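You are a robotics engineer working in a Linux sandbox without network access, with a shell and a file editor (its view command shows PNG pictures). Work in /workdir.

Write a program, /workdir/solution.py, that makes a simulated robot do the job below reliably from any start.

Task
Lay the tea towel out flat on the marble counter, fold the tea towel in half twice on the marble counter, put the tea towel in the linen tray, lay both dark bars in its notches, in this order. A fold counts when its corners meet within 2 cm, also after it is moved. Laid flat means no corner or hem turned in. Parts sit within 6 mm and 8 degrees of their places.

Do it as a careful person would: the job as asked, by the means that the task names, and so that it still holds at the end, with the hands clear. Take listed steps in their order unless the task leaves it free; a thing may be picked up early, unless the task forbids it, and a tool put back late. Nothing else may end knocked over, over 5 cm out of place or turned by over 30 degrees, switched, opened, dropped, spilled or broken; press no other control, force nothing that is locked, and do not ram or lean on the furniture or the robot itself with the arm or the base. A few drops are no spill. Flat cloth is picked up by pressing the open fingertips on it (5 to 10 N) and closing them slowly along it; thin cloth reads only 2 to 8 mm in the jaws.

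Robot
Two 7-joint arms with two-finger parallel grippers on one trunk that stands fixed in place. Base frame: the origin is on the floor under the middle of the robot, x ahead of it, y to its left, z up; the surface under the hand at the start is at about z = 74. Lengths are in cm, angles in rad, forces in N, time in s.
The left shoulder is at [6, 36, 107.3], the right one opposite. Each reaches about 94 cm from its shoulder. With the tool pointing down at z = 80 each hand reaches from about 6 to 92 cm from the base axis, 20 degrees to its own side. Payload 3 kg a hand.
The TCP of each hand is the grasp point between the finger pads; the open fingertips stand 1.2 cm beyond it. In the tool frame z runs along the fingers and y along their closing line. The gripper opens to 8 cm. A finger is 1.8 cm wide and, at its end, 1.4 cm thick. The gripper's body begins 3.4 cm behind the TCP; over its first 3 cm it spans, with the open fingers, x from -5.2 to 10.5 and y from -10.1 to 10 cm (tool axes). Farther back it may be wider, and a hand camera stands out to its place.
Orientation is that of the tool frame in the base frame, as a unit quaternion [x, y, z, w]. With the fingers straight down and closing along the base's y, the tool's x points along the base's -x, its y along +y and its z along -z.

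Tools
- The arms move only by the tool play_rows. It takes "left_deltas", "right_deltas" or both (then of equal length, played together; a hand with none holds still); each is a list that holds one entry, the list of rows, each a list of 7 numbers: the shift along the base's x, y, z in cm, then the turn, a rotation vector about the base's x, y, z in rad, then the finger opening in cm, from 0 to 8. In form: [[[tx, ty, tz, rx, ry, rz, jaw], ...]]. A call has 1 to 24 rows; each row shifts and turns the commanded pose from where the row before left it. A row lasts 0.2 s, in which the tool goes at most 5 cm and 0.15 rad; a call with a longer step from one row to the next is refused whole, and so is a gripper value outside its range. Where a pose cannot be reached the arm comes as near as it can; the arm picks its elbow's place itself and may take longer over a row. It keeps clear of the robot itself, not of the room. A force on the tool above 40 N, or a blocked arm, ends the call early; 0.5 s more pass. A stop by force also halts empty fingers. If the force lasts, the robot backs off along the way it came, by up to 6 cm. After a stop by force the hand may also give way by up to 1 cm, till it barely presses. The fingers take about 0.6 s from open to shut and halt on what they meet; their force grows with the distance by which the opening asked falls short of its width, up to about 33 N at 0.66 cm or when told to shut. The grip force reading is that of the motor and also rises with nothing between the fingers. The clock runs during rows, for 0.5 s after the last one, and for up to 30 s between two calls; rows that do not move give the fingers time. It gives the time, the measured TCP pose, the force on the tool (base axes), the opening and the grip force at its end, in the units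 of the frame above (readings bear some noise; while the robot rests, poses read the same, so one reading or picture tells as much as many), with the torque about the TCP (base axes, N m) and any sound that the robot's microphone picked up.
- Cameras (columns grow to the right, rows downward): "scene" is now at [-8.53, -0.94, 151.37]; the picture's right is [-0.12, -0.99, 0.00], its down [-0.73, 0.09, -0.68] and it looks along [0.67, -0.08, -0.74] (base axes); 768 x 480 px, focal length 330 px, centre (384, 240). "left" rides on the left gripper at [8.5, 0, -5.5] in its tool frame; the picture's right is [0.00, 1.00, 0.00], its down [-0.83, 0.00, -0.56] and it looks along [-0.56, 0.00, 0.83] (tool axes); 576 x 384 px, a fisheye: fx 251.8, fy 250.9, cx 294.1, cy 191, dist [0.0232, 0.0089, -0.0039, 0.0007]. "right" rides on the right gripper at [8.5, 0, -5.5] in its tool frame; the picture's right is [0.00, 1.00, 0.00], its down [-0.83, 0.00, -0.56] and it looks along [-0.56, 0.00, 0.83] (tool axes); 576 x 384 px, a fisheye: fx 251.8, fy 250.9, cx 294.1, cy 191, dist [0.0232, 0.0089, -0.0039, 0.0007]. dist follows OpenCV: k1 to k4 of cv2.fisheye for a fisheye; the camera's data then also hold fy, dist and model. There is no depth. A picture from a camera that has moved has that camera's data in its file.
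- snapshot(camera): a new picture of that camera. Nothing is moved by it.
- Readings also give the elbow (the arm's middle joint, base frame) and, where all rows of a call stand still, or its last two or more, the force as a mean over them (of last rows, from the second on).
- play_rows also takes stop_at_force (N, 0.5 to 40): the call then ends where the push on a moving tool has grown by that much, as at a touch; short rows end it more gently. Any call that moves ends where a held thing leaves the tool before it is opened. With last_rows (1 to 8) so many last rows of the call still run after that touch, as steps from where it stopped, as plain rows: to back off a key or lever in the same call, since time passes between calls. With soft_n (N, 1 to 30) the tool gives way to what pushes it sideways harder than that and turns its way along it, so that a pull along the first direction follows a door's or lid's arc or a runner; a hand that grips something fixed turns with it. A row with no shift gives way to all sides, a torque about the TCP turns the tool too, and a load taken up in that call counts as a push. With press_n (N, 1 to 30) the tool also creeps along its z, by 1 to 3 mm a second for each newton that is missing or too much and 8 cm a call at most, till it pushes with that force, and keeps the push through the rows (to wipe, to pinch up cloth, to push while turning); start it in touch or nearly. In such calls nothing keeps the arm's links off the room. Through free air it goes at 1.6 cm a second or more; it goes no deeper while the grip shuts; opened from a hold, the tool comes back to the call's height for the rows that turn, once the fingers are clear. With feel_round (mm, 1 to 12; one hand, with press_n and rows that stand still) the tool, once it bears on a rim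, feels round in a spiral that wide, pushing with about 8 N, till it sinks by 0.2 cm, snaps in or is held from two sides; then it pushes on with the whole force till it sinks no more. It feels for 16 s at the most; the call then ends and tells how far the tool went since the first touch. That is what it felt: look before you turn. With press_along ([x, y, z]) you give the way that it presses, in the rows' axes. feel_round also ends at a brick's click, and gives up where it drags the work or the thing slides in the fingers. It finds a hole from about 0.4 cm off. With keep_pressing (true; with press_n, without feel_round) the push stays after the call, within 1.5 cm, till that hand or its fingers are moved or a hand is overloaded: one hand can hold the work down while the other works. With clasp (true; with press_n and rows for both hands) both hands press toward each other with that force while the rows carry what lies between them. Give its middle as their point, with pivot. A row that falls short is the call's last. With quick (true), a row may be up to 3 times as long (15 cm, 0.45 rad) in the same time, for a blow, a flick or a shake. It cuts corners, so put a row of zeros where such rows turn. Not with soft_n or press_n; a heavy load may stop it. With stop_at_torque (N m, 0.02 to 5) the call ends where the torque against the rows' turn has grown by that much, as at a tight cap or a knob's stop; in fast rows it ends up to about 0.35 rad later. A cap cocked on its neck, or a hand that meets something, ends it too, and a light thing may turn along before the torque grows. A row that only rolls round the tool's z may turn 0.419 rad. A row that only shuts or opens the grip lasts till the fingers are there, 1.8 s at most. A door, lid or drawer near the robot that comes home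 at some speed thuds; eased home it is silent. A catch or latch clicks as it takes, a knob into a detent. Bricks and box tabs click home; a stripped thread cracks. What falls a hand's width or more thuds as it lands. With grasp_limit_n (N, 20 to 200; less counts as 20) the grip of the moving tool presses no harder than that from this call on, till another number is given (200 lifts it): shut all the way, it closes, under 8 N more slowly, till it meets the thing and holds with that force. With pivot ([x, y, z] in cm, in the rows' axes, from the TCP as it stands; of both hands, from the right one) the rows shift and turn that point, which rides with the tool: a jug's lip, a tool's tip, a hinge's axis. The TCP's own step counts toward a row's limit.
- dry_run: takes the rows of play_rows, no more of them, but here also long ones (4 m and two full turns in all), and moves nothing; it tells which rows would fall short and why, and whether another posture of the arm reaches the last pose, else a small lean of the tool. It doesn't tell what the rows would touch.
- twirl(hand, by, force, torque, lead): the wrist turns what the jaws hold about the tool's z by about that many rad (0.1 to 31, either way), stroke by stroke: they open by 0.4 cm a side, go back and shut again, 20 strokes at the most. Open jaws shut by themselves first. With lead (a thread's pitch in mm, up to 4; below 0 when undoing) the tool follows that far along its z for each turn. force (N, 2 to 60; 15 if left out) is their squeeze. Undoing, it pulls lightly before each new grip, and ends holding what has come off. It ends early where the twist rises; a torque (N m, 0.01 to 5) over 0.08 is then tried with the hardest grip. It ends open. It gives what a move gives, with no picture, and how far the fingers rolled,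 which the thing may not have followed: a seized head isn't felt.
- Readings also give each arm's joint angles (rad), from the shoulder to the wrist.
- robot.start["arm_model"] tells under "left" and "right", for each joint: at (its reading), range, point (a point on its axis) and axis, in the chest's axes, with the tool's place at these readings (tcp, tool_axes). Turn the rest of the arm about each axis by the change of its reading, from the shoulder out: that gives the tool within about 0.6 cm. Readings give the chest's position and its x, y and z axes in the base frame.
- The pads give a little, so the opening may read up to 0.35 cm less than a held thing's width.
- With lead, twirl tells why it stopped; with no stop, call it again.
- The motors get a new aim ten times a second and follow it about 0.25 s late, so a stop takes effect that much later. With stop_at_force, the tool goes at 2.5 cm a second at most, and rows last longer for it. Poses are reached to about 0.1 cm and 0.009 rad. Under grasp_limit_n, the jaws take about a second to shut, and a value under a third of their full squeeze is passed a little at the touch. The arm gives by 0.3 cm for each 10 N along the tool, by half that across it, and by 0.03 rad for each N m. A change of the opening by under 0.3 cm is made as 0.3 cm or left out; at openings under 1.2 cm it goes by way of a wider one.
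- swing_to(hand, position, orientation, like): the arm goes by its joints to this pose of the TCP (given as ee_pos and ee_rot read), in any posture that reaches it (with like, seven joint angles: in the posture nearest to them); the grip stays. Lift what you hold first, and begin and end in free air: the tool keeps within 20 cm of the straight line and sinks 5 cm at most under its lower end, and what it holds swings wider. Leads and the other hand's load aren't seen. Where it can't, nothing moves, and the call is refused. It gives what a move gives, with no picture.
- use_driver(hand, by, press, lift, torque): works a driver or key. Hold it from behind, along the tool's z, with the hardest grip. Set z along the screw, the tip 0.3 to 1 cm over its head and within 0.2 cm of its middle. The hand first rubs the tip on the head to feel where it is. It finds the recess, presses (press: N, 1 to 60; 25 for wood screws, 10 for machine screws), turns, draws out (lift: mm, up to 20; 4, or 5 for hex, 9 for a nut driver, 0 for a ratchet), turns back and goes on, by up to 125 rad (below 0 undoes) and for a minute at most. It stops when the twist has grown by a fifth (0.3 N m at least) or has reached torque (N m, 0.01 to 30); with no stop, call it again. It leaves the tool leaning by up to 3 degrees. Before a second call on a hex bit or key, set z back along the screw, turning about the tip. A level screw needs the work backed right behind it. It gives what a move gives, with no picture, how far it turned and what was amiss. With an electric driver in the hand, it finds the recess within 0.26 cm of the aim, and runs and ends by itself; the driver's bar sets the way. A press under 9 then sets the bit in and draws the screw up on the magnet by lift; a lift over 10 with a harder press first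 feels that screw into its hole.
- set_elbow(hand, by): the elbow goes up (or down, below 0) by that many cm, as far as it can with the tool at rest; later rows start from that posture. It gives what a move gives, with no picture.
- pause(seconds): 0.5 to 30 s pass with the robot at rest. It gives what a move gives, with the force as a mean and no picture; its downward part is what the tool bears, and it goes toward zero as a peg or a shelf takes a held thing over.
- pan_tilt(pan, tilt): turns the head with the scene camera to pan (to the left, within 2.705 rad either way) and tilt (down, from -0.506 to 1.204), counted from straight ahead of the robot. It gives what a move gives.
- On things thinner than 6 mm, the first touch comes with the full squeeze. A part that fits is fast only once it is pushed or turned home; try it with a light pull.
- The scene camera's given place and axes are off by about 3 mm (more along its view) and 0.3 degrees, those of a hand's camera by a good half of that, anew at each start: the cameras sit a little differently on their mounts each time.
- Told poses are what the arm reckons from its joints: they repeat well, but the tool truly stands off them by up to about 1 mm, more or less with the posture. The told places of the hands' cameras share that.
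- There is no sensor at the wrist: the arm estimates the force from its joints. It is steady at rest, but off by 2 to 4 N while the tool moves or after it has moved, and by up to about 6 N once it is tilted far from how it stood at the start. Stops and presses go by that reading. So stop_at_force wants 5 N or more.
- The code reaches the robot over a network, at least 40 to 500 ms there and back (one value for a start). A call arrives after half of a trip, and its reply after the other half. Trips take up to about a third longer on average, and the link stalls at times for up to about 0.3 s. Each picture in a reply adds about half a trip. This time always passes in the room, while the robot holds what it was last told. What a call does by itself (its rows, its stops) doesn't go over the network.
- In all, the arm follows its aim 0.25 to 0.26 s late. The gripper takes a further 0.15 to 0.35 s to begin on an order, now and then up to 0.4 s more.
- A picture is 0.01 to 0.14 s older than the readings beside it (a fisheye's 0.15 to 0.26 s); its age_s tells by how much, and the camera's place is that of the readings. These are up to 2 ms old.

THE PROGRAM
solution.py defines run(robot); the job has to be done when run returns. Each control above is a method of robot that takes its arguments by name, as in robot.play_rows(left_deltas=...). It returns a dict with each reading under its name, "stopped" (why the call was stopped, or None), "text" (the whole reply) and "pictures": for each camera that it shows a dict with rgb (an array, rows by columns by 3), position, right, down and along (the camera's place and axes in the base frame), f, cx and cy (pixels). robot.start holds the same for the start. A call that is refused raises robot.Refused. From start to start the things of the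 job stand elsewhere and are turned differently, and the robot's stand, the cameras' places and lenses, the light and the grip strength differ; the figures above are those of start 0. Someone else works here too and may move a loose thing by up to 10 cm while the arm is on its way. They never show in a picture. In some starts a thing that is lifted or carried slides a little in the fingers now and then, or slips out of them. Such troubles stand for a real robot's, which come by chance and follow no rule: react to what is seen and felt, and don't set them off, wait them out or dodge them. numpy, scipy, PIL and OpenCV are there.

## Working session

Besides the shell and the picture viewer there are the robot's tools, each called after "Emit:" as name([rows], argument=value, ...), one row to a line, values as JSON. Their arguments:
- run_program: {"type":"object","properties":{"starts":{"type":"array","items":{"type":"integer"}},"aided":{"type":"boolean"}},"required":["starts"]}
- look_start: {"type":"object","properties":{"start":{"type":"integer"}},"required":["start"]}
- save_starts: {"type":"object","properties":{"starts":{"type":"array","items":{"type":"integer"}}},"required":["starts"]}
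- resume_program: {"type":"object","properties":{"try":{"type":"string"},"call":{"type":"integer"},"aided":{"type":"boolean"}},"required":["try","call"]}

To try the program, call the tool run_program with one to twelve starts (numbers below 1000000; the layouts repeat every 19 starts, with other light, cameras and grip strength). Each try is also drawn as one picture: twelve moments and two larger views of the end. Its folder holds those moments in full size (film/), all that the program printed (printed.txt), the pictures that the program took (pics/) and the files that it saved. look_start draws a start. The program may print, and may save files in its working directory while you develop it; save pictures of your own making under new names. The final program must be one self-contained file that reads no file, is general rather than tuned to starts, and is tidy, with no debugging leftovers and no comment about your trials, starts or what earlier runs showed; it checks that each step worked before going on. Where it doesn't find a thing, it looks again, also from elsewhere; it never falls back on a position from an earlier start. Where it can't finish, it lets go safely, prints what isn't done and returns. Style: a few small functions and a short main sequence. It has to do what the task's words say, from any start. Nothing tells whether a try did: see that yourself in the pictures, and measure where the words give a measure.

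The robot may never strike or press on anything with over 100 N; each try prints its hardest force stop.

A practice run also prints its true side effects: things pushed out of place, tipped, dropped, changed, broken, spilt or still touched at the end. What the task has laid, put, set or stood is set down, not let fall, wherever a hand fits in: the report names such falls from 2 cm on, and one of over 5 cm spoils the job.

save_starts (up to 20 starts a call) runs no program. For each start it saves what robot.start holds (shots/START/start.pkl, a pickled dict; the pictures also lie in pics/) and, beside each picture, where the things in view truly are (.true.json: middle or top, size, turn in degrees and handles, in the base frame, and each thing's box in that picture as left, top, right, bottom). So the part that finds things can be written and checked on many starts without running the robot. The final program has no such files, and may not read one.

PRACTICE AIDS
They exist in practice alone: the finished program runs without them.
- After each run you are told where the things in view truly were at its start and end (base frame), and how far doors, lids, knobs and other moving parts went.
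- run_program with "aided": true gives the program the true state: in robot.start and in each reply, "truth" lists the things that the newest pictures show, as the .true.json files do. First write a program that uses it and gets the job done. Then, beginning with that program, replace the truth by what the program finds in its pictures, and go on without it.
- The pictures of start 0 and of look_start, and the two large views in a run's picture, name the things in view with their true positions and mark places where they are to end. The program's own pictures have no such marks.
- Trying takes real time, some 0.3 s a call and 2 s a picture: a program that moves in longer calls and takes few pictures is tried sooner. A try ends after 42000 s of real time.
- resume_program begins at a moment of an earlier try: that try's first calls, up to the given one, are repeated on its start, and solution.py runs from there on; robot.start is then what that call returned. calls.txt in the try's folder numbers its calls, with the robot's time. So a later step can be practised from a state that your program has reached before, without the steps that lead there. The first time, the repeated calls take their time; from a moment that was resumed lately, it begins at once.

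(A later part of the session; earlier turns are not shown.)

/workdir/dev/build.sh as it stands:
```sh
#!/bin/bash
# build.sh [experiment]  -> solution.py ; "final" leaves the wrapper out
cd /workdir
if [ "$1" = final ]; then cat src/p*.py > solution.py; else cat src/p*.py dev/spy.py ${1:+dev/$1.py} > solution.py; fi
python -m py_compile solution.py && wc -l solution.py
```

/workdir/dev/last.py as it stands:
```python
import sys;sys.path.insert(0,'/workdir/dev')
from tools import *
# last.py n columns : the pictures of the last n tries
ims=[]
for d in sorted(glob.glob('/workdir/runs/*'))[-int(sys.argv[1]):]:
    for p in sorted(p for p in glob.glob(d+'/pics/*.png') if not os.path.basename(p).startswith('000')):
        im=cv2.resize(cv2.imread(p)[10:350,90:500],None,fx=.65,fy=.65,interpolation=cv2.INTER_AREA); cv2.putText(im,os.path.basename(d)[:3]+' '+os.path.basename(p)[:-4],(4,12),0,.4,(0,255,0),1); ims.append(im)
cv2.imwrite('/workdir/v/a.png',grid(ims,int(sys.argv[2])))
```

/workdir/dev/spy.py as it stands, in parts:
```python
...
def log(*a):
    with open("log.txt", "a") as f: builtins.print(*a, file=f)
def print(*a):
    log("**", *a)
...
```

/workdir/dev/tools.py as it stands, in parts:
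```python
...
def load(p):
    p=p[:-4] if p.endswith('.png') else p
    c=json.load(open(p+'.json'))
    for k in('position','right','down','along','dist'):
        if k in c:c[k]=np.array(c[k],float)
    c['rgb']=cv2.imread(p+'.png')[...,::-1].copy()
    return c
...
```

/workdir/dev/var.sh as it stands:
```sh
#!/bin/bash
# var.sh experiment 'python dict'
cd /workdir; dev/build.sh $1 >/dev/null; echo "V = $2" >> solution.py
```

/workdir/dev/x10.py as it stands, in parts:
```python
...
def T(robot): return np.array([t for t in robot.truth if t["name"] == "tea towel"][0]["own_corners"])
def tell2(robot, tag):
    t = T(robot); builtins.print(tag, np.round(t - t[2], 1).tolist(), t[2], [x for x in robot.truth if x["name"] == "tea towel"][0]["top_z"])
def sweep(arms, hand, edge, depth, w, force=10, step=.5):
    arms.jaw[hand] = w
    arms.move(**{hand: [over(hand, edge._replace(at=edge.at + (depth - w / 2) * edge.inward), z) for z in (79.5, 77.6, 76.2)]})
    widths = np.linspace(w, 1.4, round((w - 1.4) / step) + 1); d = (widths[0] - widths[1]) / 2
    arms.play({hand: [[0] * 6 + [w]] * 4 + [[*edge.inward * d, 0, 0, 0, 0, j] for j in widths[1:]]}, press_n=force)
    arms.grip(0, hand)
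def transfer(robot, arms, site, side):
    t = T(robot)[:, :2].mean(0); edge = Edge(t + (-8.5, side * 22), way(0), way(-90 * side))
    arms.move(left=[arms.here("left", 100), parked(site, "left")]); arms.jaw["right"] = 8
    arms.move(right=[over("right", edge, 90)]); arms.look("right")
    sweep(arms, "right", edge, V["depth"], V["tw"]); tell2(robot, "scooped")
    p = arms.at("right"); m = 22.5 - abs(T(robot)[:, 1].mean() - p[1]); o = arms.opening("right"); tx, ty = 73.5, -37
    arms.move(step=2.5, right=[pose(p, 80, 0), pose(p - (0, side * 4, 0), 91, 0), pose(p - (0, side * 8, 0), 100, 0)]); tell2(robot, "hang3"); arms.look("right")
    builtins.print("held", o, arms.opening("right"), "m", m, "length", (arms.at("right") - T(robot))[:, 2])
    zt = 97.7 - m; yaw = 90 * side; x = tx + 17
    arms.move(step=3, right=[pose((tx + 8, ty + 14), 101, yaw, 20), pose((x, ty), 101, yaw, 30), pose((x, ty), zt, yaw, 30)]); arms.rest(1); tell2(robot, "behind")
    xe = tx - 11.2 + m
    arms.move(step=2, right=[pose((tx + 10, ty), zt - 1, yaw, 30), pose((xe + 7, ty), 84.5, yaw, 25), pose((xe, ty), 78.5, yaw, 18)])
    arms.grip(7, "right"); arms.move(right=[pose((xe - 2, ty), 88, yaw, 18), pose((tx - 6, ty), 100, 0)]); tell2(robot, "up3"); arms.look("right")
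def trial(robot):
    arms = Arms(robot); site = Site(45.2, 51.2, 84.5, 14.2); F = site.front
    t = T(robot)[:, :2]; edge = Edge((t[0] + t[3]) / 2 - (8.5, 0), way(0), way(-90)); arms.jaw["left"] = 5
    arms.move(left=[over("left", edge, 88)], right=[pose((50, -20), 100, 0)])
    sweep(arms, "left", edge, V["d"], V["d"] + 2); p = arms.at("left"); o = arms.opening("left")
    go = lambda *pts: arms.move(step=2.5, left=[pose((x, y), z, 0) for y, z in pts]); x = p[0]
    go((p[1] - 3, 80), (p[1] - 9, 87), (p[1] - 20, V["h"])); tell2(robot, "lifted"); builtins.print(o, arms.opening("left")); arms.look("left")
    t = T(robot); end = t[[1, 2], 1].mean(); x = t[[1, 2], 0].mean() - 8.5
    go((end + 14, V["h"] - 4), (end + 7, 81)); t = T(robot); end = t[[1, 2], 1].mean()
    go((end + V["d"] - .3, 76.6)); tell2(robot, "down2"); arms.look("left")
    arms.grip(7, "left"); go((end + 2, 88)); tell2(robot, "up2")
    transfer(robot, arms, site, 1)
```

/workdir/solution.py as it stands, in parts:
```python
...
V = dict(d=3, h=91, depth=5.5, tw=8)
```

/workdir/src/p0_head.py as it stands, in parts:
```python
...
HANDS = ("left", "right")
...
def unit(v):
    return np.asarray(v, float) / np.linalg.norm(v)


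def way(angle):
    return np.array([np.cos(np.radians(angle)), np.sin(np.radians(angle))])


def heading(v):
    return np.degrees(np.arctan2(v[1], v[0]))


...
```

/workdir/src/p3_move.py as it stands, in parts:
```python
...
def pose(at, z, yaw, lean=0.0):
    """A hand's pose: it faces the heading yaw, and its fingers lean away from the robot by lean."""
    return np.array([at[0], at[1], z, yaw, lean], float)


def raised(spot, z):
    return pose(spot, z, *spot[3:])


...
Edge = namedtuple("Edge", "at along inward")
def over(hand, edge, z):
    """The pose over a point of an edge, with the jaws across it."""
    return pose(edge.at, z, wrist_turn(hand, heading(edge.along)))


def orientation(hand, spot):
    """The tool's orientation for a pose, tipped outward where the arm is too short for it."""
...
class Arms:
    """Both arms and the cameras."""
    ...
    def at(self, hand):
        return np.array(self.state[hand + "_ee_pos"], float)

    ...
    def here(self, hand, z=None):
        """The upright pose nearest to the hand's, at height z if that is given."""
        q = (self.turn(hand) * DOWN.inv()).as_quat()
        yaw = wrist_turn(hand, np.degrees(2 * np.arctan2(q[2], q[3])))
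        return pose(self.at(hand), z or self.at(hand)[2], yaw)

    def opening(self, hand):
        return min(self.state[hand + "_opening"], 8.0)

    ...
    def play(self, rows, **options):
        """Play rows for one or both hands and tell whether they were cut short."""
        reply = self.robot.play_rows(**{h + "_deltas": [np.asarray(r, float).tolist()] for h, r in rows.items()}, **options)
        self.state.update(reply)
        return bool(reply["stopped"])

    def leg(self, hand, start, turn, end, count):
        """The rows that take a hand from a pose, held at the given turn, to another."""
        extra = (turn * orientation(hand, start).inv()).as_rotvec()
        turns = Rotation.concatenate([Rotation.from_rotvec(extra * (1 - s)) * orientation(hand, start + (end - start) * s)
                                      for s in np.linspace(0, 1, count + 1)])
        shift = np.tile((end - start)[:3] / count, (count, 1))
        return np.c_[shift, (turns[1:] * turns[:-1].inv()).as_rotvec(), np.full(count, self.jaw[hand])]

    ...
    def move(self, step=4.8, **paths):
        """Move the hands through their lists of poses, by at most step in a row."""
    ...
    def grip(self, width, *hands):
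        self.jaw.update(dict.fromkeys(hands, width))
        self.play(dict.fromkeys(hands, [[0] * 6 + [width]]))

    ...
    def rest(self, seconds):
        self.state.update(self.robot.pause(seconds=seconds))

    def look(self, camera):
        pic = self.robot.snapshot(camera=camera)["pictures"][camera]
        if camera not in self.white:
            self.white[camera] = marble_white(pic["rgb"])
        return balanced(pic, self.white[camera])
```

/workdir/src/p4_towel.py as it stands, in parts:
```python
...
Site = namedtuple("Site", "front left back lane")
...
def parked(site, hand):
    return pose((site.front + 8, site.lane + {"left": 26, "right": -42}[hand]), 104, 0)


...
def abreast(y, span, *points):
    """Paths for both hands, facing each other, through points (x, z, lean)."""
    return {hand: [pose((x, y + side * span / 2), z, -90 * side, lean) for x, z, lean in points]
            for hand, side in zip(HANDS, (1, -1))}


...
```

Emit:
resume_program(try="022_start10", call=68, aided=true)

```text
start 10: the program ran to its end; ended at 196 s after 25 calls; force stops 0; side effects: none; picture: runs/033_start10/film.png
truly, at the start (base frame, cm): tea towel middle [63.5, 40.9, 75.9], its own corners [[47.8, 39.8, 74.1], [59.5, 34.5, 74.1], [73.6, 47.8, 74.1], [64.0, 48.0, 74.3]], 23% lying open; marble counter top [74.9, 1.0, 74.0], turned 90.0 degrees; linen tray top [73.5, -37.0, 74.8], turned -90.0 degrees; dark bar middle [47.9, -31.1, 74.8], turned -93.0 degrees; dark bar middle [55.3, -25.4, 74.8], turned 82.0 degrees; linen tray middle [73.5, -37.0, 76.3], turned -90.0 degrees; mailer leaflet middle [92.6, 14.0, 88.7], turned -85.0 degrees
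truly, at the end (base frame, cm): tea towel middle [75.0, -37.3, 75.3], its own corners [[84.7, -28.5, 75.0], [86.7, -29.9, 74.9], [86.3, -28.8, 75.5], [86.3, -29.8, 75.8]], 26% lying open; marble counter top [74.9, 1.0, 74.0], turned 90.0 degrees; linen tray top [73.5, -37.0, 74.8], turned -90.0 degrees; dark bar middle [47.9, -31.1, 74.8], turned -93.0 degrees; dark bar middle [55.3, -25.4, 74.8], turned 82.0 degrees; linen tray middle [73.5, -37.0, 76.3], turned -90.0 degrees; wing nut middle [55.0, 57.5, 75.2], turned -120.0 degrees; copper hopper middle [70.5, -62.8, 76.3], turned -90.0 degrees; hopper lid middle [80.5, -58.3, 74.7], turned -90.0 degrees; grounds drawer middle [56.4, -62.8, 76.3], turned -90.0 degrees; thick washer middle [66.5, 58.5, 74.4], turned -90.0 degrees; wing nut middle [59.5, 64.5, 75.2], turned -70.0 degrees; pusher block middle [74.0, 57.5, 75.8], turned -90.0 degrees; thick washer middle [67.5, 65.0, 74.4], turned -90.0 degrees; ring burr middle [79.5, -68.3, 75.1], turned -20.0 degrees
truly, parts that move: blue mailer front wall turns from 90 (shut) to 0 (open) degrees: 0 at the start, 0 to 0 on the way, 0 at the end; blue mailer right front ear turns from 90 (shut) to 0 (open) degrees: -0 at the start, -0 to -0 on the way, -0 at the end; blue mailer right outer wall turns from 90 (shut) to 0 (open) degrees: -0 at the start, -0 to -0 on the way, -0 at the end; blue mailer right inner wall turns from 90 (shut) to 0 (open) degrees: -0 at the start, -0 to -0 on the way, -0 at the end
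lifted [[-3.7, 27.6, 14.5], [-0.5, 0.4, -0.1], [0.0, 0.0, 0.0], [-2.6, 26.9, 14.2]] [66.2 -8.9 74.2] 91.4
0.48 0.48
down2 [[-4.2, 7.0, 3.5], [-0.5, 0.5, -0.4], [0.0, 0.0, 0.0], [-1.6, 5.6, 3.3]] [66.2 -9.3 74.5] 78.6
up2 [[-0.8, 0.3, 0.8], [-0.5, 0.4, -0.1], [0.0, 0.0, 0.0], [-0.2, 0.3, 0.5]] [66.2 -9.4 74.2] 76.0
scooped [[-0.9, 0.4, 0.8], [-0.5, 0.3, -0.1], [0.0, 0.0, 0.0], [-0.3, 0.3, 0.5]] [66.3 -8.9 74.2] 77.1
hang3 [[0.8, -2.2, 1.9], [-1.0, 0.8, -0.1], [0.0, 0.0, 0.0], [-0.3, -1.7, 0.3]] [64.   0.6 78.9] 100.9
held 0.7 0.62 m 5.399999999999999 length [18.51 20.31 20.31 20.11]
behind [[5.0, -0.6, -0.3], [-1.5, -1.2, -0.5], [0.0, 0.0, 0.0], [1.8, -0.5, -0.5]] [ 91.1 -29.8  74.6] 93.6
up3 [[-1.6, 0.3, -0.5], [0.4, -1.1, -0.6], [0.0, 0.0, 0.0], [0.0, -1.0, 0.3]] [ 86.3 -28.8  75.5] 77.4
```

```bash
cd /workdir && python dev/last.py 1 5; grep -h STOP runs/033*/log.txt | cut -c1-200
```

```text
(no output)
```

View /workdir/v/a.png

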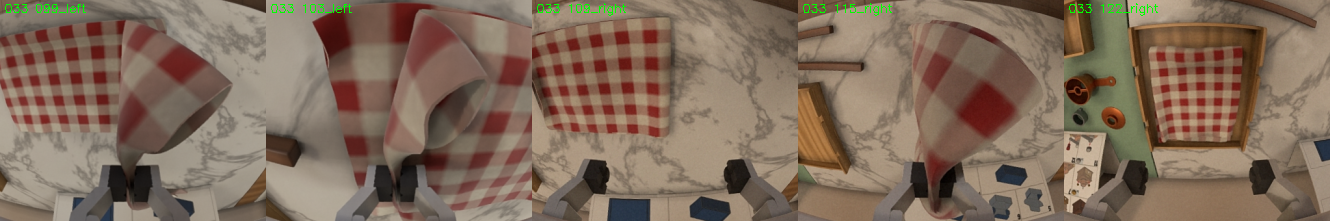

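```bash
cd /workdir && sed -n 78,90p runs/033_start10/calls.txt | cut -c1-110; python - <<'EOF'
s=open('dev/x10.py').read()
i=s.index('def transfer')
s=s[:i]+'''def trial(robot):
    arms = Arms(robot); side = 1
    t = T(robot)[:, :2].mean(0); edge = Edge(t + (-V["x"], side * 22), way(0), way(-90 * side))
    sweep(arms, "right", edge, V["depth"], V["tw"], V["f"]); arms.look("right")
    p = arms.at("right"); o = arms.opening("right"); tx, ty = 73.5, -37
    arms.move(step=2.5, right=[pose(p, 80, 0), pose(p - (0, side * 4, 0), 91, 0), pose(p - (0, side * 8, 0), 100, 0)]); arms.rest(.5); tell2(robot, "hang3"); arms.look("right")
    L = (arms.at("right") - T(robot))[:, 2]; builtins.print("held", o, arms.opening("right"), "length", L)
    zt = 75.2 + L.mean(); yaw = 90 * side; x = tx + 17; lean, z = V["end"]
    arms.move(step=3, right=[pose((tx + 8, ty + 14), 101, yaw, 20), pose((x, ty), 101, yaw, 25), pose((x, ty), zt, yaw, 25)]); arms.rest(1); tell2(robot, "behind")
    xe = tx + 11.2 - L.mean() + 1.5
    arms.move(step=2, right=[pose((tx + 9, ty), zt - 2, yaw, 25), pose((xe + 7, ty), 85.5, yaw, 15), pose((xe, ty), z, yaw, lean)]); tell2(robot, "down")
    arms.grip(7, "right"); arms.move(right=[pose((xe - 2, ty), 88, yaw, lean), pose((tx - 6, ty), 100, 0)]); tell2(robot, "up3"); arms.look("right")
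'''
open('dev/x11.py','w').write(s)
EOF
grep -v "^ " runs/033_start10/log.txt | cut -c1-120 | sed -n 9,16p
```

```text
78 157.4 s play_rows
79 159.4 s play_rows
80 163.2 s play_rows
81 165.4 s play_rows
82 165.6 s snapshot
83 167.3 s play_rows
84 171.3 s play_rows
85 177.0 s play_rows
86 179.9 s play_rows
87 180.1 s snapshot
88 185.0 s play_rows
89 186.7 s pause
90 190.5 s play_rows
9 [0] look left
10 [157] grip L[57.4,-6.0,76.6] F[0,0,1] o6.98
11 [159] <lambda>>move L[57.4,-6.7,88.0] F[0,0,-1] o6.98
12 [163] transfer>move L[53.2,40.2,104.0] F[0,0,-1] o6.98
13 [165] transfer>move R[57.4,12.8,89.9] F[1,-1,-1] o7.99
14 [0] transfer>look right
15 [167] transfer>sweep>move R[57.3,11.5,76.3] F[1,1,-1] o7.99
16 [171] transfer>sweep R[57.4,8.5,75.6] F[0,5,10] o1.44
```

```bash
cd /workdir && dev/var.sh x11 'dict(x=8.3, depth=4.2, tw=6.5, f=10, end=(0,77))'
```

```text
(no output)
```

Emit:
resume_program(try="033_start10", call=81, aided=true)

```text
start 10: the program ran to its end; ended at 197 s after 13 calls; force stops 0; side effects: none; picture: runs/034_start10/film.png
truly, at the start (base frame, cm): tea towel middle [63.5, 40.9, 75.9], its own corners [[47.8, 39.8, 74.1], [59.5, 34.5, 74.1], [73.6, 47.8, 74.1], [64.0, 48.0, 74.3]], 23% lying open; marble counter top [74.9, 1.0, 74.0], turned 90.0 degrees; linen tray top [73.5, -37.0, 74.8], turned -90.0 degrees; dark bar middle [47.9, -31.1, 74.8], turned -93.0 degrees; dark bar middle [55.3, -25.4, 74.8], turned 82.0 degrees; linen tray middle [73.5, -37.0, 76.3], turned -90.0 degrees; mailer leaflet middle [92.6, 14.0, 88.7], turned -85.0 degrees
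truly, at the end (base frame, cm): tea towel middle [72.9, -36.5, 75.4], its own corners [[82.1, -28.1, 75.1], [83.4, -36.5, 74.9], [83.8, -33.2, 74.9], [83.2, -28.5, 74.9]], 23% lying open; marble counter top [74.9, 1.0, 74.0], turned 90.0 degrees; linen tray top [72.9, -37.0, 74.8], turned -90.0 degrees; dark bar middle [47.9, -31.1, 74.8], turned -93.0 degrees; dark bar middle [55.3, -25.4, 74.8], turned 82.0 degrees; linen tray middle [72.9, -37.0, 76.3], turned -90.0 degrees; wing nut middle [55.0, 57.5, 75.2], turned -120.0 degrees; copper hopper middle [70.5, -62.8, 76.3], turned -90.0 degrees; hopper lid middle [80.5, -58.3, 74.7], turned -90.0 degrees; grounds drawer middle [56.4, -62.8, 76.3], turned -90.0 degrees; thick washer middle [66.5, 58.5, 74.4], turned -90.0 degrees; wing nut middle [59.5, 64.5, 75.2], turned -70.0 degrees; pusher block middle [74.0, 57.5, 75.8], turned -90.0 degrees; thick washer middle [67.5, 65.0, 74.4], turned -90.0 degrees; ring burr middle [79.5, -68.3, 75.1], turned -20.0 degrees
truly, parts that move: blue mailer front wall turns from 90 (shut) to 0 (open) degrees: 0 at the start, 0 to 0 on the way, 0 at the end; blue mailer right front ear turns from 90 (shut) to 0 (open) degrees: -0 at the start, -0 to -0 on the way, -0 at the end; blue mailer right outer wall turns from 90 (shut) to 0 (open) degrees: -0 at the start, -0 to -0 on the way, -0 at the end; blue mailer right inner wall turns from 90 (shut) to 0 (open) degrees: -0 at the start, -0 to -0 on the way, -0 at the end
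hang3 [[1.4, -5.2, 2.2], [-1.9, 3.9, -0.3], [0.0, 0.0, 0.0], [2.1, -3.8, 0.9]] [62.8  2.7 77.3] 100.4
held 0.67 0.31 length [19.88 22.38 22.08 21.08]
behind [[5.4, 1.9, 2.4], [-2.0, -1.6, -0.2], [0.0, 0.0, 0.0], [4.0, 2.2, 0.9]] [ 89.9 -32.7  74.5] 97.5
down [[-1.9, 5.2, 0.2], [-0.4, -3.3, 0.0], [0.0, 0.0, 0.0], [-0.7, 4.8, 0.1]] [ 84.4 -33.2  74.9] 78.3
up3 [[-1.7, 5.1, 0.2], [-0.4, -3.3, 0.0], [0.0, 0.0, 0.0], [-0.6, 4.7, 0.0]] [ 83.8 -33.2  74.9] 79.2
```

```bash
cd /workdir && dev/var.sh x11 'dict(x=7, depth=5.5, tw=8, f=10, end=(0,77))'
```

```text
(no output)
```

Emit:
resume_program(try="033_start10", call=81, aided=true)

```text
start 10: the program ran to its end; ended at 197 s after 13 calls; force stops 0; side effects: none; picture: runs/035_start10/film.png
truly, at the start (base frame, cm): tea towel middle [63.5, 40.9, 75.9], its own corners [[47.8, 39.8, 74.1], [59.5, 34.5, 74.1], [73.6, 47.8, 74.1], [64.0, 48.0, 74.3]], 23% lying open; marble counter top [74.9, 1.0, 74.0], turned 90.0 degrees; linen tray top [73.5, -37.0, 74.8], turned -90.0 degrees; dark bar middle [47.9, -31.1, 74.8], turned -93.0 degrees; dark bar middle [55.3, -25.4, 74.8], turned 82.0 degrees; linen tray middle [73.5, -37.0, 76.3], turned -90.0 degrees; mailer leaflet middle [92.6, 14.0, 88.7], turned -85.0 degrees
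truly, at the end (base frame, cm): tea towel middle [74.5, -38.2, 75.7], its own corners [[83.9, -29.5, 74.9], [85.7, -33.8, 74.9], [85.7, -30.5, 74.9], [85.5, -31.1, 75.1]], 24% lying open; marble counter top [74.9, 1.0, 74.0], turned 90.0 degrees; linen tray top [73.5, -37.0, 74.8], turned -90.0 degrees; dark bar middle [47.9, -31.1, 74.8], turned -93.0 degrees; dark bar middle [55.3, -25.4, 74.8], turned 82.0 degrees; linen tray middle [73.5, -37.0, 76.3], turned -90.0 degrees; wing nut middle [55.0, 57.5, 75.2], turned -120.0 degrees; copper hopper middle [70.5, -62.8, 76.3], turned -90.0 degrees; hopper lid middle [80.5, -58.3, 74.7], turned -90.0 degrees; grounds drawer middle [56.4, -62.8, 76.3], turned -90.0 degrees; thick washer middle [66.5, 58.5, 74.4], turned -90.0 degrees; wing nut middle [59.5, 64.5, 75.2], turned -70.0 degrees; pusher block middle [74.0, 57.5, 75.8], turned -90.0 degrees; thick washer middle [67.5, 65.0, 74.4], turned -90.0 degrees; ring burr middle [79.5, -68.3, 75.1], turned -20.0 degrees
truly, parts that move: blue mailer front wall turns from 90 (shut) to 0 (open) degrees: 0 at the start, 0 to 0 on the way, 0 at the end; blue mailer right front ear turns from 90 (shut) to 0 (open) degrees: -0 at the start, -0 to -0 on the way, -0 at the end; blue mailer right outer wall turns from 90 (shut) to 0 (open) degrees: -0 at the start, -0 to -0 on the way, -0 at the end; blue mailer right inner wall turns from 90 (shut) to 0 (open) degrees: -0 at the start, -0 to -0 on the way, -0 at the end
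hang3 [[-0.1, -2.1, 1.7], [-0.8, 0.0, 0.1], [0.0, 0.0, 0.0], [-0.7, -2.1, 0.0]] [66.3  1.6 79.7] 100.9
held 0.6 0.46 length [17.91 19.61 19.71 19.61]
behind [[1.8, 0.8, 2.2], [-0.7, -1.6, 0.2], [0.0, 0.0, 0.0], [1.9, -0.3, 0.3]] [ 91.1 -30.6  74.6] 95.9
down [[-1.8, 1.0, 0.0], [0.1, -3.3, 0.0], [0.0, 0.0, 0.0], [-0.1, -0.5, 0.2]] [ 85.5 -30.5  74.9] 78.5
up3 [[-1.8, 1.0, 0.0], [0.0, -3.3, 0.0], [0.0, 0.0, 0.0], [-0.2, -0.6, 0.2]] [ 85.7 -30.5  74.9] 78.2
```

```bash
cd /workdir && dev/var.sh x11 'dict(x=7, depth=3.2, tw=5.5, f=7, end=(0,77))'
```

```text
(no output)
```

Emit:
resume_program(try="033_start10", call=81, aided=true)

```text
start 10: the program ran to its end; ended at 196 s after 13 calls; force stops 0; side effects: none; picture: runs/036_start10/film.png
truly, at the start (base frame, cm): tea towel middle [63.5, 40.9, 75.9], its own corners [[47.8, 39.8, 74.1], [59.5, 34.5, 74.1], [73.6, 47.8, 74.1], [64.0, 48.0, 74.3]], 23% lying open; marble counter top [74.9, 1.0, 74.0], turned 90.0 degrees; linen tray top [73.5, -37.0, 74.8], turned -90.0 degrees; dark bar middle [47.9, -31.1, 74.8], turned -93.0 degrees; dark bar middle [55.3, -25.4, 74.8], turned 82.0 degrees; linen tray middle [73.5, -37.0, 76.3], turned -90.0 degrees; mailer leaflet middle [92.6, 14.0, 88.7], turned -85.0 degrees
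truly, at the end (base frame, cm): tea towel middle [73.5, -38.0, 75.8], its own corners [[82.3, -28.2, 75.0], [84.5, -30.9, 74.9], [84.6, -30.0, 75.0], [84.4, -30.2, 75.5]], 24% lying open; marble counter top [74.9, 1.0, 74.0], turned 90.0 degrees; linen tray top [72.6, -36.9, 74.8], turned -90.0 degrees; dark bar middle [47.9, -31.1, 74.8], turned -93.0 degrees; dark bar middle [55.3, -25.4, 74.8], turned 82.0 degrees; linen tray middle [72.6, -36.9, 76.3], turned -90.0 degrees; wing nut middle [55.0, 57.5, 75.2], turned -120.0 degrees; copper hopper middle [70.5, -62.8, 76.3], turned -90.0 degrees; hopper lid middle [80.5, -58.3, 74.7], turned -90.0 degrees; grounds drawer middle [56.4, -62.8, 76.3], turned -90.0 degrees; thick washer middle [66.5, 58.5, 74.4], turned -90.0 degrees; wing nut middle [59.5, 64.5, 75.2], turned -70.0 degrees; pusher block middle [74.0, 57.5, 75.8], turned -90.0 degrees; thick washer middle [67.5, 65.0, 74.4], turned -90.0 degrees; ring burr middle [79.5, -68.3, 75.1], turned -20.0 degrees
truly, parts that move: blue mailer front wall turns from 90 (shut) to 0 (open) degrees: 0 at the start, 0 to 0 on the way, 0 at the end; blue mailer right front ear turns from 90 (shut) to 0 (open) degrees: -0 at the start, -0 to -0 on the way, -0 at the end; blue mailer right outer wall turns from 90 (shut) to 0 (open) degrees: -0 at the start, -0 to -0 on the way, -0 at the end; blue mailer right inner wall turns from 90 (shut) to 0 (open) degrees: -0 at the start, -0 to -0 on the way, -0 at the end
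hang3 [[4.2, -3.8, 3.1], [-0.1, 0.6, 0.5], [0.0, 0.0, 0.0], [2.4, -2.5, 0.7]] [62.8  5.5 76.8] 100.5
held 0.48 0.31 length [19.64 22.14 22.74 22.04]
behind [[1.1, 3.7, 3.7], [-0.7, -0.1, 0.4], [0.0, 0.0, 0.0], [1.1, 1.3, 0.7]] [ 90.3 -32.9  74.1] 97.8
down [[-2.5, 2.0, 0.0], [-0.1, -0.8, -0.1], [0.0, 0.0, 0.0], [-0.3, -0.1, 0.5]] [ 85.5 -30.1  75. ] 78.5
up3 [[-2.3, 1.8, 0.0], [-0.1, -0.9, -0.1], [0.0, 0.0, 0.0], [-0.2, -0.2, 0.5]] [ 84.6 -30.   75. ] 78.3
```

```bash
cd /workdir && python dev/last.py 3 3; grep -h STOP runs/03[456]*/log.txt | cut -c1-200
```

```text
(no output)
```

View /workdir/v/a.png

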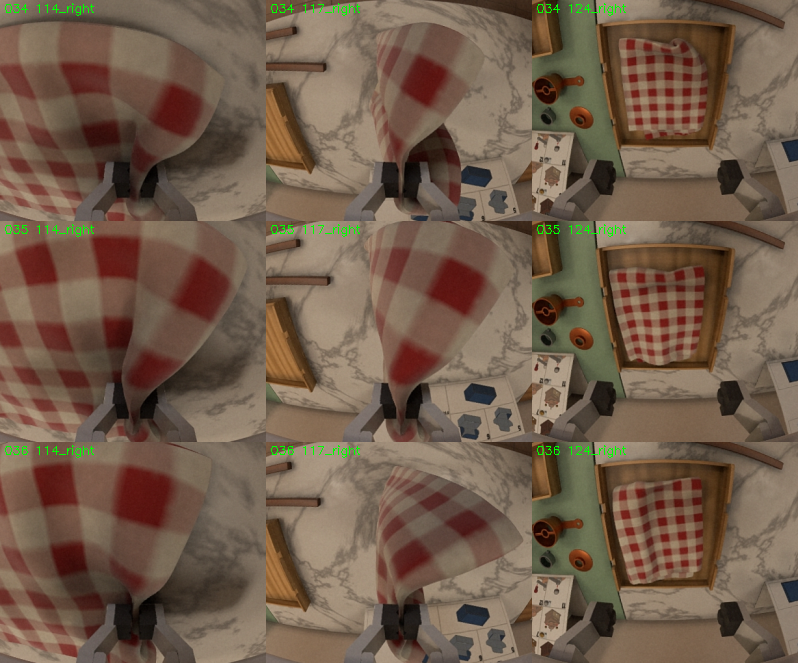

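```bash
cd /workdir && cat > dev/x12.py <<'EOF'
CLEAR, SPAN, TRIES, INSET, HEM_DEPTH = 0.10, 41.0, 3, 1.7, 2.7
def dry(robot, arms, **paths):
    rows = {h: [] for h in paths}
    for h, path in paths.items():
        start, turn = arms.here(h), arms.turn(h)
        for end in path:
            rows[h] += list(arms.leg(h, start, turn, end, 3)); start, turn = end, orientation(h, end)
    try: r = robot.r.dry_run(**{h + "_deltas": [np.array(r).tolist()] for h, r in rows.items()})
    except robot.Refused as e: return "refused " + str(e)[:80]
    return r["text"]
def trial(robot):
    arms = Arms(robot); arms.move(left=[pose((45, 48), 104, 0)], right=[pose((50, -20), 100, 0)])
    first = 0
    for F in (30.5, 35.4, 40.5, 50.4):
        for yaw in (90, -90):
            for lean in (50, 70):
                for y in (-20, -8, 4, 16):
                    t = dry(robot, arms, right=[pose((F + 5, y), 92, yaw), pose((F - 5, y), 78, yaw, lean), pose((F - 1.5, y), 74, yaw, lean), pose((F + 5, y), 86, yaw, 25), pose((F + 12, y), 95, yaw)])
                    log("DRY", F, yaw, lean, y, t.replace("\n", " "))
EOF
dev/build.sh x12
```

```text
756 solution.py
```

Emit:
run_program(starts=[10], aided=true)

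```text
start 10: the program ran to its end; ended at 11 s after 65 calls; force stops 0; side effects: none; picture: runs/037_start10/film.png
truly, at the start (base frame, cm): tea towel middle [63.5, 40.9, 75.9], its own corners [[47.8, 39.8, 74.1], [59.5, 34.5, 74.1], [73.6, 47.8, 74.1], [64.0, 48.0, 74.3]], 23% lying open; marble counter top [74.9, 1.0, 74.0], turned 90.0 degrees; linen tray top [73.5, -37.0, 74.8], turned -90.0 degrees; dark bar middle [47.9, -31.1, 74.8], turned -93.0 degrees; dark bar middle [55.3, -25.4, 74.8], turned 82.0 degrees; linen tray middle [73.5, -37.0, 76.3], turned -90.0 degrees; mailer leaflet middle [92.6, 14.0, 88.7], turned -85.0 degrees
truly, at the end (base frame, cm): tea towel middle [63.5, 40.9, 75.9], its own corners [[47.8, 39.8, 74.1], [59.5, 34.5, 74.1], [73.6, 47.8, 74.1], [64.0, 48.0, 74.3]], 23% lying open; marble counter top [74.9, 1.0, 74.0], turned 90.0 degrees; linen tray top [73.5, -37.0, 74.8], turned -90.0 degrees; dark bar middle [47.9, -31.1, 74.8], turned -93.0 degrees; dark bar middle [55.3, -25.4, 74.8], turned 82.0 degrees; wing nut middle [55.0, 57.5, 75.2], turned -120.0 degrees; wing nut middle [59.5, 64.5, 75.2], turned -70.0 degrees; thick washer middle [66.5, 58.5, 74.4], turned -90.0 degrees; linen tray middle [73.5, -37.0, 76.3], turned -90.0 degrees; thick washer middle [67.5, 65.0, 74.4], turned -90.0 degrees; pusher block middle [74.0, 57.5, 75.8], turned -90.0 degrees; press bar middle [53.5, 80.0, 74.9], turned -88.0 degrees
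```

```bash
cd /workdir && grep -h DRY runs/037*/log.txt | head -3 | cut -c1-600;  grep -h DRY runs/037*/log.txt | tail -2 | cut -c1-600
```

```text
DRY 30.5 90 50 -20 right hand would fall short: row 6, 7, 8, 9 (row 6: the arm would meet the robot's body; short by 1.1 cm and 0.052 rad; another posture of the arm reaches the last pose)
DRY 30.5 90 50 -8 right hand would fall short: row 6, 7, 8, 9 (row 6: the arm would meet the robot's body; short by 1.1 cm and 0.052 rad; another posture of the arm reaches the last pose)
DRY 30.5 90 50 4 right hand would fall short: row 6, 7, 8, 9 (row 6: the arm would meet the robot's body; short by 1.1 cm and 0.052 rad; another posture of the arm reaches the last pose)
DRY 50.4 -90 70 4 right hand would fall short: row 6, 7, 8, 9 (row 6: joint 2, 7 at its end (1 is at the shoulder); short by 1.0 cm and 0.07 rad; another posture of the arm reaches the last pose)
DRY 50.4 -90 70 16 right hand would fall short: row 6, 7, 8, 9, 10 (row 6: joint 2, 7 at its end (1 is at the shoulder); short by 5.3 cm and 0.384 rad; another posture of the arm reaches the last pose)
```

```bash
cd /workdir && cat > dev/dry.py <<'EOF'
import sys,re,glob
for l in open(sorted(glob.glob('runs/*'))[-1]+'/log.txt'):
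    if l.startswith('DRY'):
        a,_,b=re.split(r' (right|left|all|every|Every|All|both|refused)',l[4:].strip(),1) if re.search(r' (right|left|all|every|Every|All|both|refused)',l) else (l[4:].strip(),'','')
        m=re.search(r'row ([\d, ]+) \(row \d+: (.{0,32}).*short by ([\d.]+) cm and ([\d.]+)',b)
        print(a,'|',*(m.groups() if m else ['ok' if 'short' not in b else b[:80]]))
EOF
python dev/dry.py | sed 's/the arm would meet the robot.s b/BODY/; s/at its end.*(1 is at th[a-z ]*//; s/at its end (1 is at[a-z ]*//'; python - <<'EOF'
import pickle
s=pickle.load(open('/workdir/shots/7/start.pkl','rb'))
import json
for j in s['arm_model']['right']['joints'] if 'joints' in s['arm_model']['right'] else [s['arm_model']['right']]: print(j)
EOF
```

```text
30.5 90 50 -20 | 6, 7, 8, 9 BODY 1.1 0.052
30.5 90 50 -8 | 6, 7, 8, 9 BODY 1.1 0.052
30.5 90 50 4 | 6, 7, 8, 9 BODY 1.1 0.052
30.5 90 50 16 | 6, 7, 8, 9 BODY 1.1 0.052
30.5 90 70 -20 | 6, 7, 8, 9, 10 BODY 2.5 0.175
30.5 90 70 -8 | 6, 7, 8, 9, 10 BODY 2.5 0.175
30.5 90 70 4 | 6, 7, 8, 9, 10 BODY 2.5 0.175
30.5 90 70 16 | 6, 7, 8, 9, 10 BODY 2.5 0.175
30.5 -90 50 -20 | 6, 7, 8, 9 BODY 1.1 0.052
30.5 -90 50 -8 | 6, 7, 8, 9 BODY 1.1 0.052
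30.5 -90 50 4 | 5, 6, 7, 8, 9, 10 BODY 1.8 0.087
30.5 -90 50 16 | 5, 6, 7, 8, 9, 10, 11, 12 BODY 6.0 0.297
30.5 -90 70 -20 | 6, 7, 8, 9, 10 BODY 2.3 0.157
30.5 -90 70 -8 | 6, 7, 8, 9, 10 BODY 3.8 0.279
30.5 -90 70 4 | 5, 6, 7, 8, 9, 10, 11 BODY 4.5 0.332
30.5 -90 70 16 | 4, 5, 6, 7, 8, 9, 10, 11, 12 BODY 1.6 0.105
35.4 90 50 -20 | ok
35.4 90 50 -8 | ok
35.4 90 50 4 | ok
35.4 90 50 16 | ok
35.4 90 70 -20 | 6 BODY 1.0 0.07
35.4 90 70 -8 | 6 BODY 1.0 0.07
35.4 90 70 4 | 6 BODY 1.0 0.07
35.4 90 70 16 | 6 BODY 1.0 0.07
35.4 -90 50 -20 | ok
35.4 -90 50 -8 | 6, 7, 8, 9 joint 6, 7 1.6 0.087
35.4 -90 50 4 | 6, 7, 8, 9 BODY 4.8 0.244
35.4 -90 50 16 | 5, 6, 7, 8, 9, 10, 11 BODY 3.1 0.157
35.4 -90 70 -20 | 6, 7, 8, 9, 10 BODY 1.1 0.07
35.4 -90 70 -8 | 6, 7, 8, 9, 10, 11 joint 6, 7 4.5 0.332
35.4 -90 70 4 | 5, 6, 7, 8, 9, 10, 11 BODY 1.9 0.14
35.4 -90 70 16 | 5, 6, 7, 8, 9, 10, 11 BODY 5.0 0.367
40.5 90 50 -20 | ok
40.5 90 50 -8 | ok
40.5 90 50 4 | ok
40.5 90 50 16 | ok
40.5 90 70 -20 | ok
40.5 90 70 -8 | ok
40.5 90 70 4 | ok
40.5 90 70 16 | ok
40.5 -90 50 -20 | 11, 12, 13, 14, 15 BODY 1.6 0.052
40.5 -90 50 -8 | 6 BODY 1.4 0.07
40.5 -90 50 4 | 6, 7, 9 BODY 1.6 0.087
40.5 -90 50 16 | 6, 7, 8, 9, 10 BODY 5.9 0.297
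40.5 -90 70 -20 | 6, 7, 8, 9, 10, 11, 12, 13, 14, 15 BODY 1.0 0.07
40.5 -90 70 -8 | 6, 7, 8, 9, 10, 13, 14, 15 BODY 5.7 0.419
40.5 -90 70 4 | 6, 7, 8, 9, 10 BODY 5.1 0.367
40.5 -90 70 16 | 5, 6, 7, 8, 9, 10, 11 BODY 2.6 0.192
50.4 90 50 -20 | ok
50.4 90 50 -8 | ok
50.4 90 50 4 | ok
50.4 90 50 16 | ok
50.4 90 70 -20 | ok
50.4 90 70 -8 | ok
50.4 90 70 4 | ok
50.4 90 70 16 | ok
50.4 -90 50 -20 | ok
50.4 -90 50 -8 | ok
50.4 -90 50 4 | ok
50.4 -90 50 16 | 6, 7, 8, 9 joint 2, 7 1.9 0.087
50.4 -90 70 -20 | 6, 7, 8, 9, 10 joint 2, 5 2.4 0.175
50.4 -90 70 -8 | 6, 7, 8, 9 joint 2, 5 0.3 0.017
50.4 -90 70 4 | 6, 7, 8, 9 joint 2, 7 1.0 0.07
50.4 -90 70 16 | 6, 7, 8, 9, 10 joint 2, 7 5.3 0.384
{'at': [-0.13439, -0.67998, -0.01658, 2.69479, -0.01082, 1.12504, -0.14015], 'range': [[-2.86234, 2.86234], [-1.72788, 1.72788], [-2.86234, 2.86234], [0.10472, 3.03687], [-2.86234, 2.86234], [-0.57596, 3.12414], [-3.64774, 2.07694]], 'point': [[6.0, -36.0, 0.0], [6.0, -36.0, 0.0], [-13.69, -33.34, 24.57], [-7.35, -34.33, 29.76], [30.47, -39.85, 20.71], [30.47, -39.85, 20.71], [39.2, -41.1, 10.02]], 'axis': [[0.0, 0.0, 1.0], [0.1339, 0.991, 0.0], [-0.6231, 0.0842, 0.7776], [0.1468, 0.9891, 0.0105], [0.8938, -0.1281, -0.4297], [0.1421, 0.9898, 0.0006], [0.0016, 0.0004, -1.0]], 'slides': [False, False, False, False, False, False, False], 'tcp': [39.21, -41.09, 0.02], 'tool_axes': [[-1.0, 0.0025, -0.0016], [0.0025, 1.0, 0.0004], [0.0016, 0.0004, -1.0]]}/workdir/dev/dry.py:4: DeprecationWarning: 'maxsplit' is passed as positional argument
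  a,_,b=re.split(r' (right|left|all|every|Every|All|both|refused)',l[4:].strip(),1) if re.search(r' (right|left|all|every|Every|All|both|refused)',l) else (l[4:].strip(),'','')
```

```bash
cd /workdir && cat > dev/x13.py <<'EOF'
CLEAR, SPAN, TRIES, INSET, HEM_DEPTH = 0.10, 41.0, 3, 1.7, 2.7
def T(robot): return np.array([t for t in robot.truth if t["name"] == "tea towel"][0]["own_corners"])
def tell2(robot, tag):
    t = T(robot); builtins.print(tag, np.round(t - t[2], 1).tolist(), t[2], [x for x in robot.truth if x["name"] == "tea towel"][0]["top_z"])
def sweep(arms, hand, edge, depth, w, force=10, step=.5):
    arms.jaw[hand] = w
    arms.move(**{hand: [over(hand, edge._replace(at=edge.at + (depth - w / 2) * edge.inward), z) for z in (79.5, 77.6, 76.2)]})
    widths = np.linspace(w, 1.4, round((w - 1.4) / step) + 1); d = (widths[0] - widths[1]) / 2
    arms.play({hand: [[0] * 6 + [w]] * 4 + [[*edge.inward * d, 0, 0, 0, 0, j] for j in widths[1:]]}, press_n=force)
    arms.grip(0, hand)
def mpinch(arms, w, force=7, **spots):
    arms.jaw.update(dict.fromkeys(spots, w))
    arms.move(**{h: [raised(s, z) for z in (78.5, 77.1, 76.2)] for h, s in spots.items()})
    widths = np.linspace(w, 1.4, round((w - 1.4) / .7) + 1)[1:]
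    arms.play({h: [[0] * 6 + [w]] * 4 + [[0] * 6 + [j] for j in widths] for h in spots}, press_n=force)
    arms.grip(0, *spots)
F = 45.4; site = Site(45.2, 51.2, 84.5, 14.2)
def first(robot, arms):
    a, b = np.array([76.2, 32.3]), np.array([49.5, -6.0]); d = unit(a - b)
    arms.jaw.update(left=0, right=0)
    arms.move(left=[pose(a, z, 0) for z in (84, 78.5, 77, 76)], right=[pose(b, z, 0) for z in (84, 78.5, 77, 76)])
    arms.play({h: [[0] * 7] * 4 + [[*d * s * .2, 0, 0, 0, 0, 0]] * 5 for h, s in zip(HANDS, (1, -1))}, press_n=5)
    arms.move(**{h: [arms.here(h, 84)] for h in HANDS})
    t = T(robot)[:, :2]; w = 4.8; arms.jaw.update(left=w, right=w)
    along = unit(t[2] - t[3]); l, r = t[3] + 17.5 * unit(t[0] - t[3]), t[2] + 17.5 * unit(t[1] - t[2])
    S = {"left": pose(l + 2.5 * along, 84, heading(along)), "right": pose(r - 2.5 * along, 84, heading(-along))}
    arms.move(**{h: [s] for h, s in S.items()}); mpinch(arms, w, **S); builtins.print(arms.opening("left"), arms.opening("right"))
    y, x = (arms.at("left")[1] + arms.at("right")[1]) / 2, arms.at("left")[0]; span = arms.at("left")[1] - arms.at("right")[1]
    arms.move(step=3, **abreast(y, span, (x, 94, 0), (F - 2, 94, 0))); arms.rest(1); tell2(robot, "hang")
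    arms.move(step=2.5, **abreast(y, span, (F + 3, 90.5, 0), (F + 11, 87.5, 0), (F + 17, 83, 0), (F + 21, 76.8, 0)))
    arms.grip(6, *HANDS); arms.move(**{h: [arms.here(h, 88)] for h in HANDS}); tell2(robot, "fold1")
def second(robot, arms):
    t = T(robot)[:, :2]; edge = Edge((t[1] + t[2]) / 2 + (8.5, 0), way(0), way(90)); arms.jaw["left"] = 5
    arms.move(left=[arms.here("left", 92), over("left", edge, 88)], right=[parked(site, "right")] * 2)
    sweep(arms, "left", edge, 3, 5); p = arms.at("left"); o = arms.opening("left")
    go = lambda *pts: arms.move(step=2.5, left=[pose((x, y), z, 0) for y, z in pts]); x = p[0]
    go((p[1] + 3, 80), (p[1] + 9, 87), (p[1] + 20, 91)); builtins.print(o, arms.opening("left"))
    t = T(robot); end = t[[0, 3], 1].mean(); x = t[[0, 3], 0].mean() + 8.5
    go((end - 14, 87), (end - 7, 81)); t = T(robot); end = t[[0, 3], 1].mean()
    go((end - 2.7, 76.6)); arms.look("left")
    arms.grip(7, "left"); go((end - 2, 88)); tell2(robot, "fold2")
    arms.move(left=[parked(site, "left")], right=[pose((F + 2, 12), 96, 0)]); arms.look("right")
def slide(robot, arms):
    t = T(robot)[:, :2].mean(0); p = t + (7, -11); goal = np.array([F - V["h"] + 7, 8]); arms.jaw["right"] = 8
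    arms.move(right=[pose(p, z, 0) for z in (82, 78, 76.3)]); n = int(np.linalg.norm(goal - p) / 1.2) + 1
    arms.play({"right": [[0] * 6 + [8]] * 4 + [[*(goal - p) / n, 0, 0, 0, 0, 8]] * n}, press_n=4)
    arms.move(right=[arms.here("right", 88)]); tell2(robot, "slid")
def carry(robot, arms):
    y = T(robot)[:, 1].mean() - V["y"]; L = V["lean"]; arms.jaw["right"] = 8; d, n = way(L - 90), way(L)
    q = np.array([F, 74.2]) - 1.8 * d; P = lambda q: pose((q[0], y), q[1], 90, L)
    arms.move(right=[pose((F - 2, y), 90, 90, 20), P(q - 6 * d - 0.5 * n)]); arms.look("right")
    arms.move(step=2, right=[P(q - 0.5 * n)]); arms.look("right")
    arms.jaw["right"] = 0; arms.play({"right": [[n[0] * .1, 0, n[1] * .1, 0, 0, 0, w] for w in (6.5, 5, 3.5, 2.4, 1.4)]}); arms.grip(0, "right"); arms.look("right"); tell2(robot, "clamped"); o = arms.opening("right")
    arms.move(step=2.5, right=[pose((F, y), 80, 90, L - 10), pose((F + 5, y), 88, 90, 25), pose((F + 12, y), 96, 90)]); arms.rest(.5); tell2(robot, "hang"); arms.look("right")
    builtins.print(o, arms.opening("right"), T(robot) - arms.at("right")); tx, ty = 73.5, -37
    arms.move(step=3, right=[pose((tx, ty + 18), 96, 0), pose((tx, ty + 17), 91.5, 0)]); arms.rest(.5); arms.look("right")
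    arms.move(step=2, right=[pose((tx, ty + 7), 90, 0), pose((tx, ty), 85.5, 0), pose((tx, ty - 6), 77.6, 0)]); tell2(robot, "down"); arms.look("right")
    arms.grip(6, "right"); arms.move(right=[pose((tx, ty - 6), 88, 0), pose((tx - 8, ty), 100, 0)]); tell2(robot, "up3"); arms.look("right")
def trial(robot):
    arms = Arms(robot)
    for step in V["steps"]: step(robot, arms)
EOF
dev/var.sh x13 'dict(steps=[first,second,slide,carry], h=3.3, y=10.5, lean=55)'
```

```text
(no output)
```

Emit:
resume_program(try="016_start10", call=57, aided=true)

```text
start 10: the program ran to its end; ended at 212 s after 45 calls; force stops 0; side effects: none; picture: runs/038_start10/film.png
truly, at the start (base frame, cm): tea towel middle [63.5, 40.9, 75.9], its own corners [[47.8, 39.8, 74.1], [59.5, 34.5, 74.1], [73.6, 47.8, 74.1], [64.0, 48.0, 74.3]], 23% lying open; marble counter top [74.9, 1.0, 74.0], turned 90.0 degrees; linen tray top [73.5, -37.0, 74.8], turned -90.0 degrees; dark bar middle [47.9, -31.1, 74.8], turned -93.0 degrees; dark bar middle [55.3, -25.4, 74.8], turned 82.0 degrees; linen tray middle [73.5, -37.0, 76.3], turned -90.0 degrees; mailer leaflet middle [92.6, 14.0, 88.7], turned -85.0 degrees
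truly, at the end (base frame, cm): tea towel middle [72.6, -38.5, 75.5], its own corners [[78.8, -36.8, 75.8], [83.6, -47.1, 76.0], [83.3, -47.2, 74.9], [73.7, -36.0, 75.3]], 23% lying open; marble counter top [74.9, 1.0, 74.0], turned 90.0 degrees; linen tray top [73.5, -37.0, 74.8], turned -90.0 degrees; dark bar middle [47.9, -31.1, 74.8], turned -93.0 degrees; dark bar middle [55.3, -25.4, 74.8], turned 82.0 degrees; linen tray middle [73.5, -37.0, 76.3], turned -90.0 degrees; wing nut middle [55.0, 57.5, 75.2], turned -120.0 degrees; copper hopper middle [70.5, -62.8, 76.3], turned -90.0 degrees; hopper lid middle [80.5, -58.3, 74.7], turned -90.0 degrees; grounds drawer middle [56.4, -62.8, 76.3], turned -90.0 degrees; thick washer middle [66.5, 58.5, 74.4], turned -90.0 degrees; wing nut middle [59.5, 64.5, 75.2], turned -70.0 degrees; pusher block middle [74.0, 57.5, 75.8], turned -90.0 degrees; thick washer middle [67.5, 65.0, 74.4], turned -90.0 degrees; ring burr middle [79.5, -68.3, 75.1], turned -20.0 degrees
truly, parts that move: blue mailer front wall turns from 90 (shut) to 0 (open) degrees: 0 at the start, 0 to 0 on the way, 0 at the end; blue mailer right front ear turns from 90 (shut) to 0 (open) degrees: -0 at the start, -0 to -0 on the way, -0 at the end; blue mailer right outer wall turns from 90 (shut) to 0 (open) degrees: -0 at the start, -0 to -0 on the way, -0 at the end; blue mailer right inner wall turns from 90 (shut) to 0 (open) degrees: -0 at the start, -0 to -0 on the way, -0 at the end; blue mailer left front ear turns from 90 (shut) to 0 (open) degrees: -0 at the start, -0 to -0 on the way, -0 at the end
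0.22 0.36
hang [[0.7, 45.4, 0.0], [-0.7, 1.0, -0.1], [0.0, 0.0, 0.0], [1.3, 44.9, -0.1]] [43.4 -9.2 76.2] 93.7
fold1 [[-0.6, 46.0, -0.2], [-0.8, 1.3, 1.2], [0.0, 0.0, 0.0], [0.3, 45.5, -0.2]] [51.1 -9.4 74.3] 75.6
0.46 0.46
fold2 [[-1.4, 0.4, -1.0], [-1.2, -0.1, -0.8], [0.0, 0.0, 0.0], [-0.4, 0.0, -1.0]] [51.7 36.2 75.1] 76.8
slid [[-0.2, 0.5, -2.1], [-0.9, -0.1, -1.4], [0.0, 0.0, 0.0], [0.2, 0.0, -1.5]] [43.8 19.5 74.8] 76.7
clamped [[0.2, 0.1, -3.0], [-1.0, -0.3, -1.8], [0.0, 0.0, 0.0], [0.7, -0.2, -2.5]] [43.4 19.3 75.2] 76.7
hang [[0.9, -6.5, -4.3], [-0.4, -5.2, -2.2], [0.0, 0.0, 0.0], [2.9, -7.9, -5.4]] [51.8 16.2 94.4] 97.9
0.6 0.55 [[-4.87  0.74 -5.84]
 [-6.07  2.04 -3.74]
 [-5.37  7.44 -1.44]
 [-2.97 -0.66 -6.94]]
down [[-3.0, 11.3, 0.0], [0.0, 8.6, 2.1], [0.0, 0.0, 0.0], [-8.2, 11.1, -0.3]] [ 81.8 -47.2  75.6] 79.7
up3 [[-4.5, 10.4, 0.9], [0.3, 0.1, 1.1], [0.0, 0.0, 0.0], [-9.6, 11.2, 0.4]] [ 83.3 -47.2  74.9] 79.9
```

```bash
cd /workdir && python dev/last.py 1 5; grep -h "STOP\|\*\*" runs/038*/log.txt | cut -c1-300
```

```text
(no output)
```

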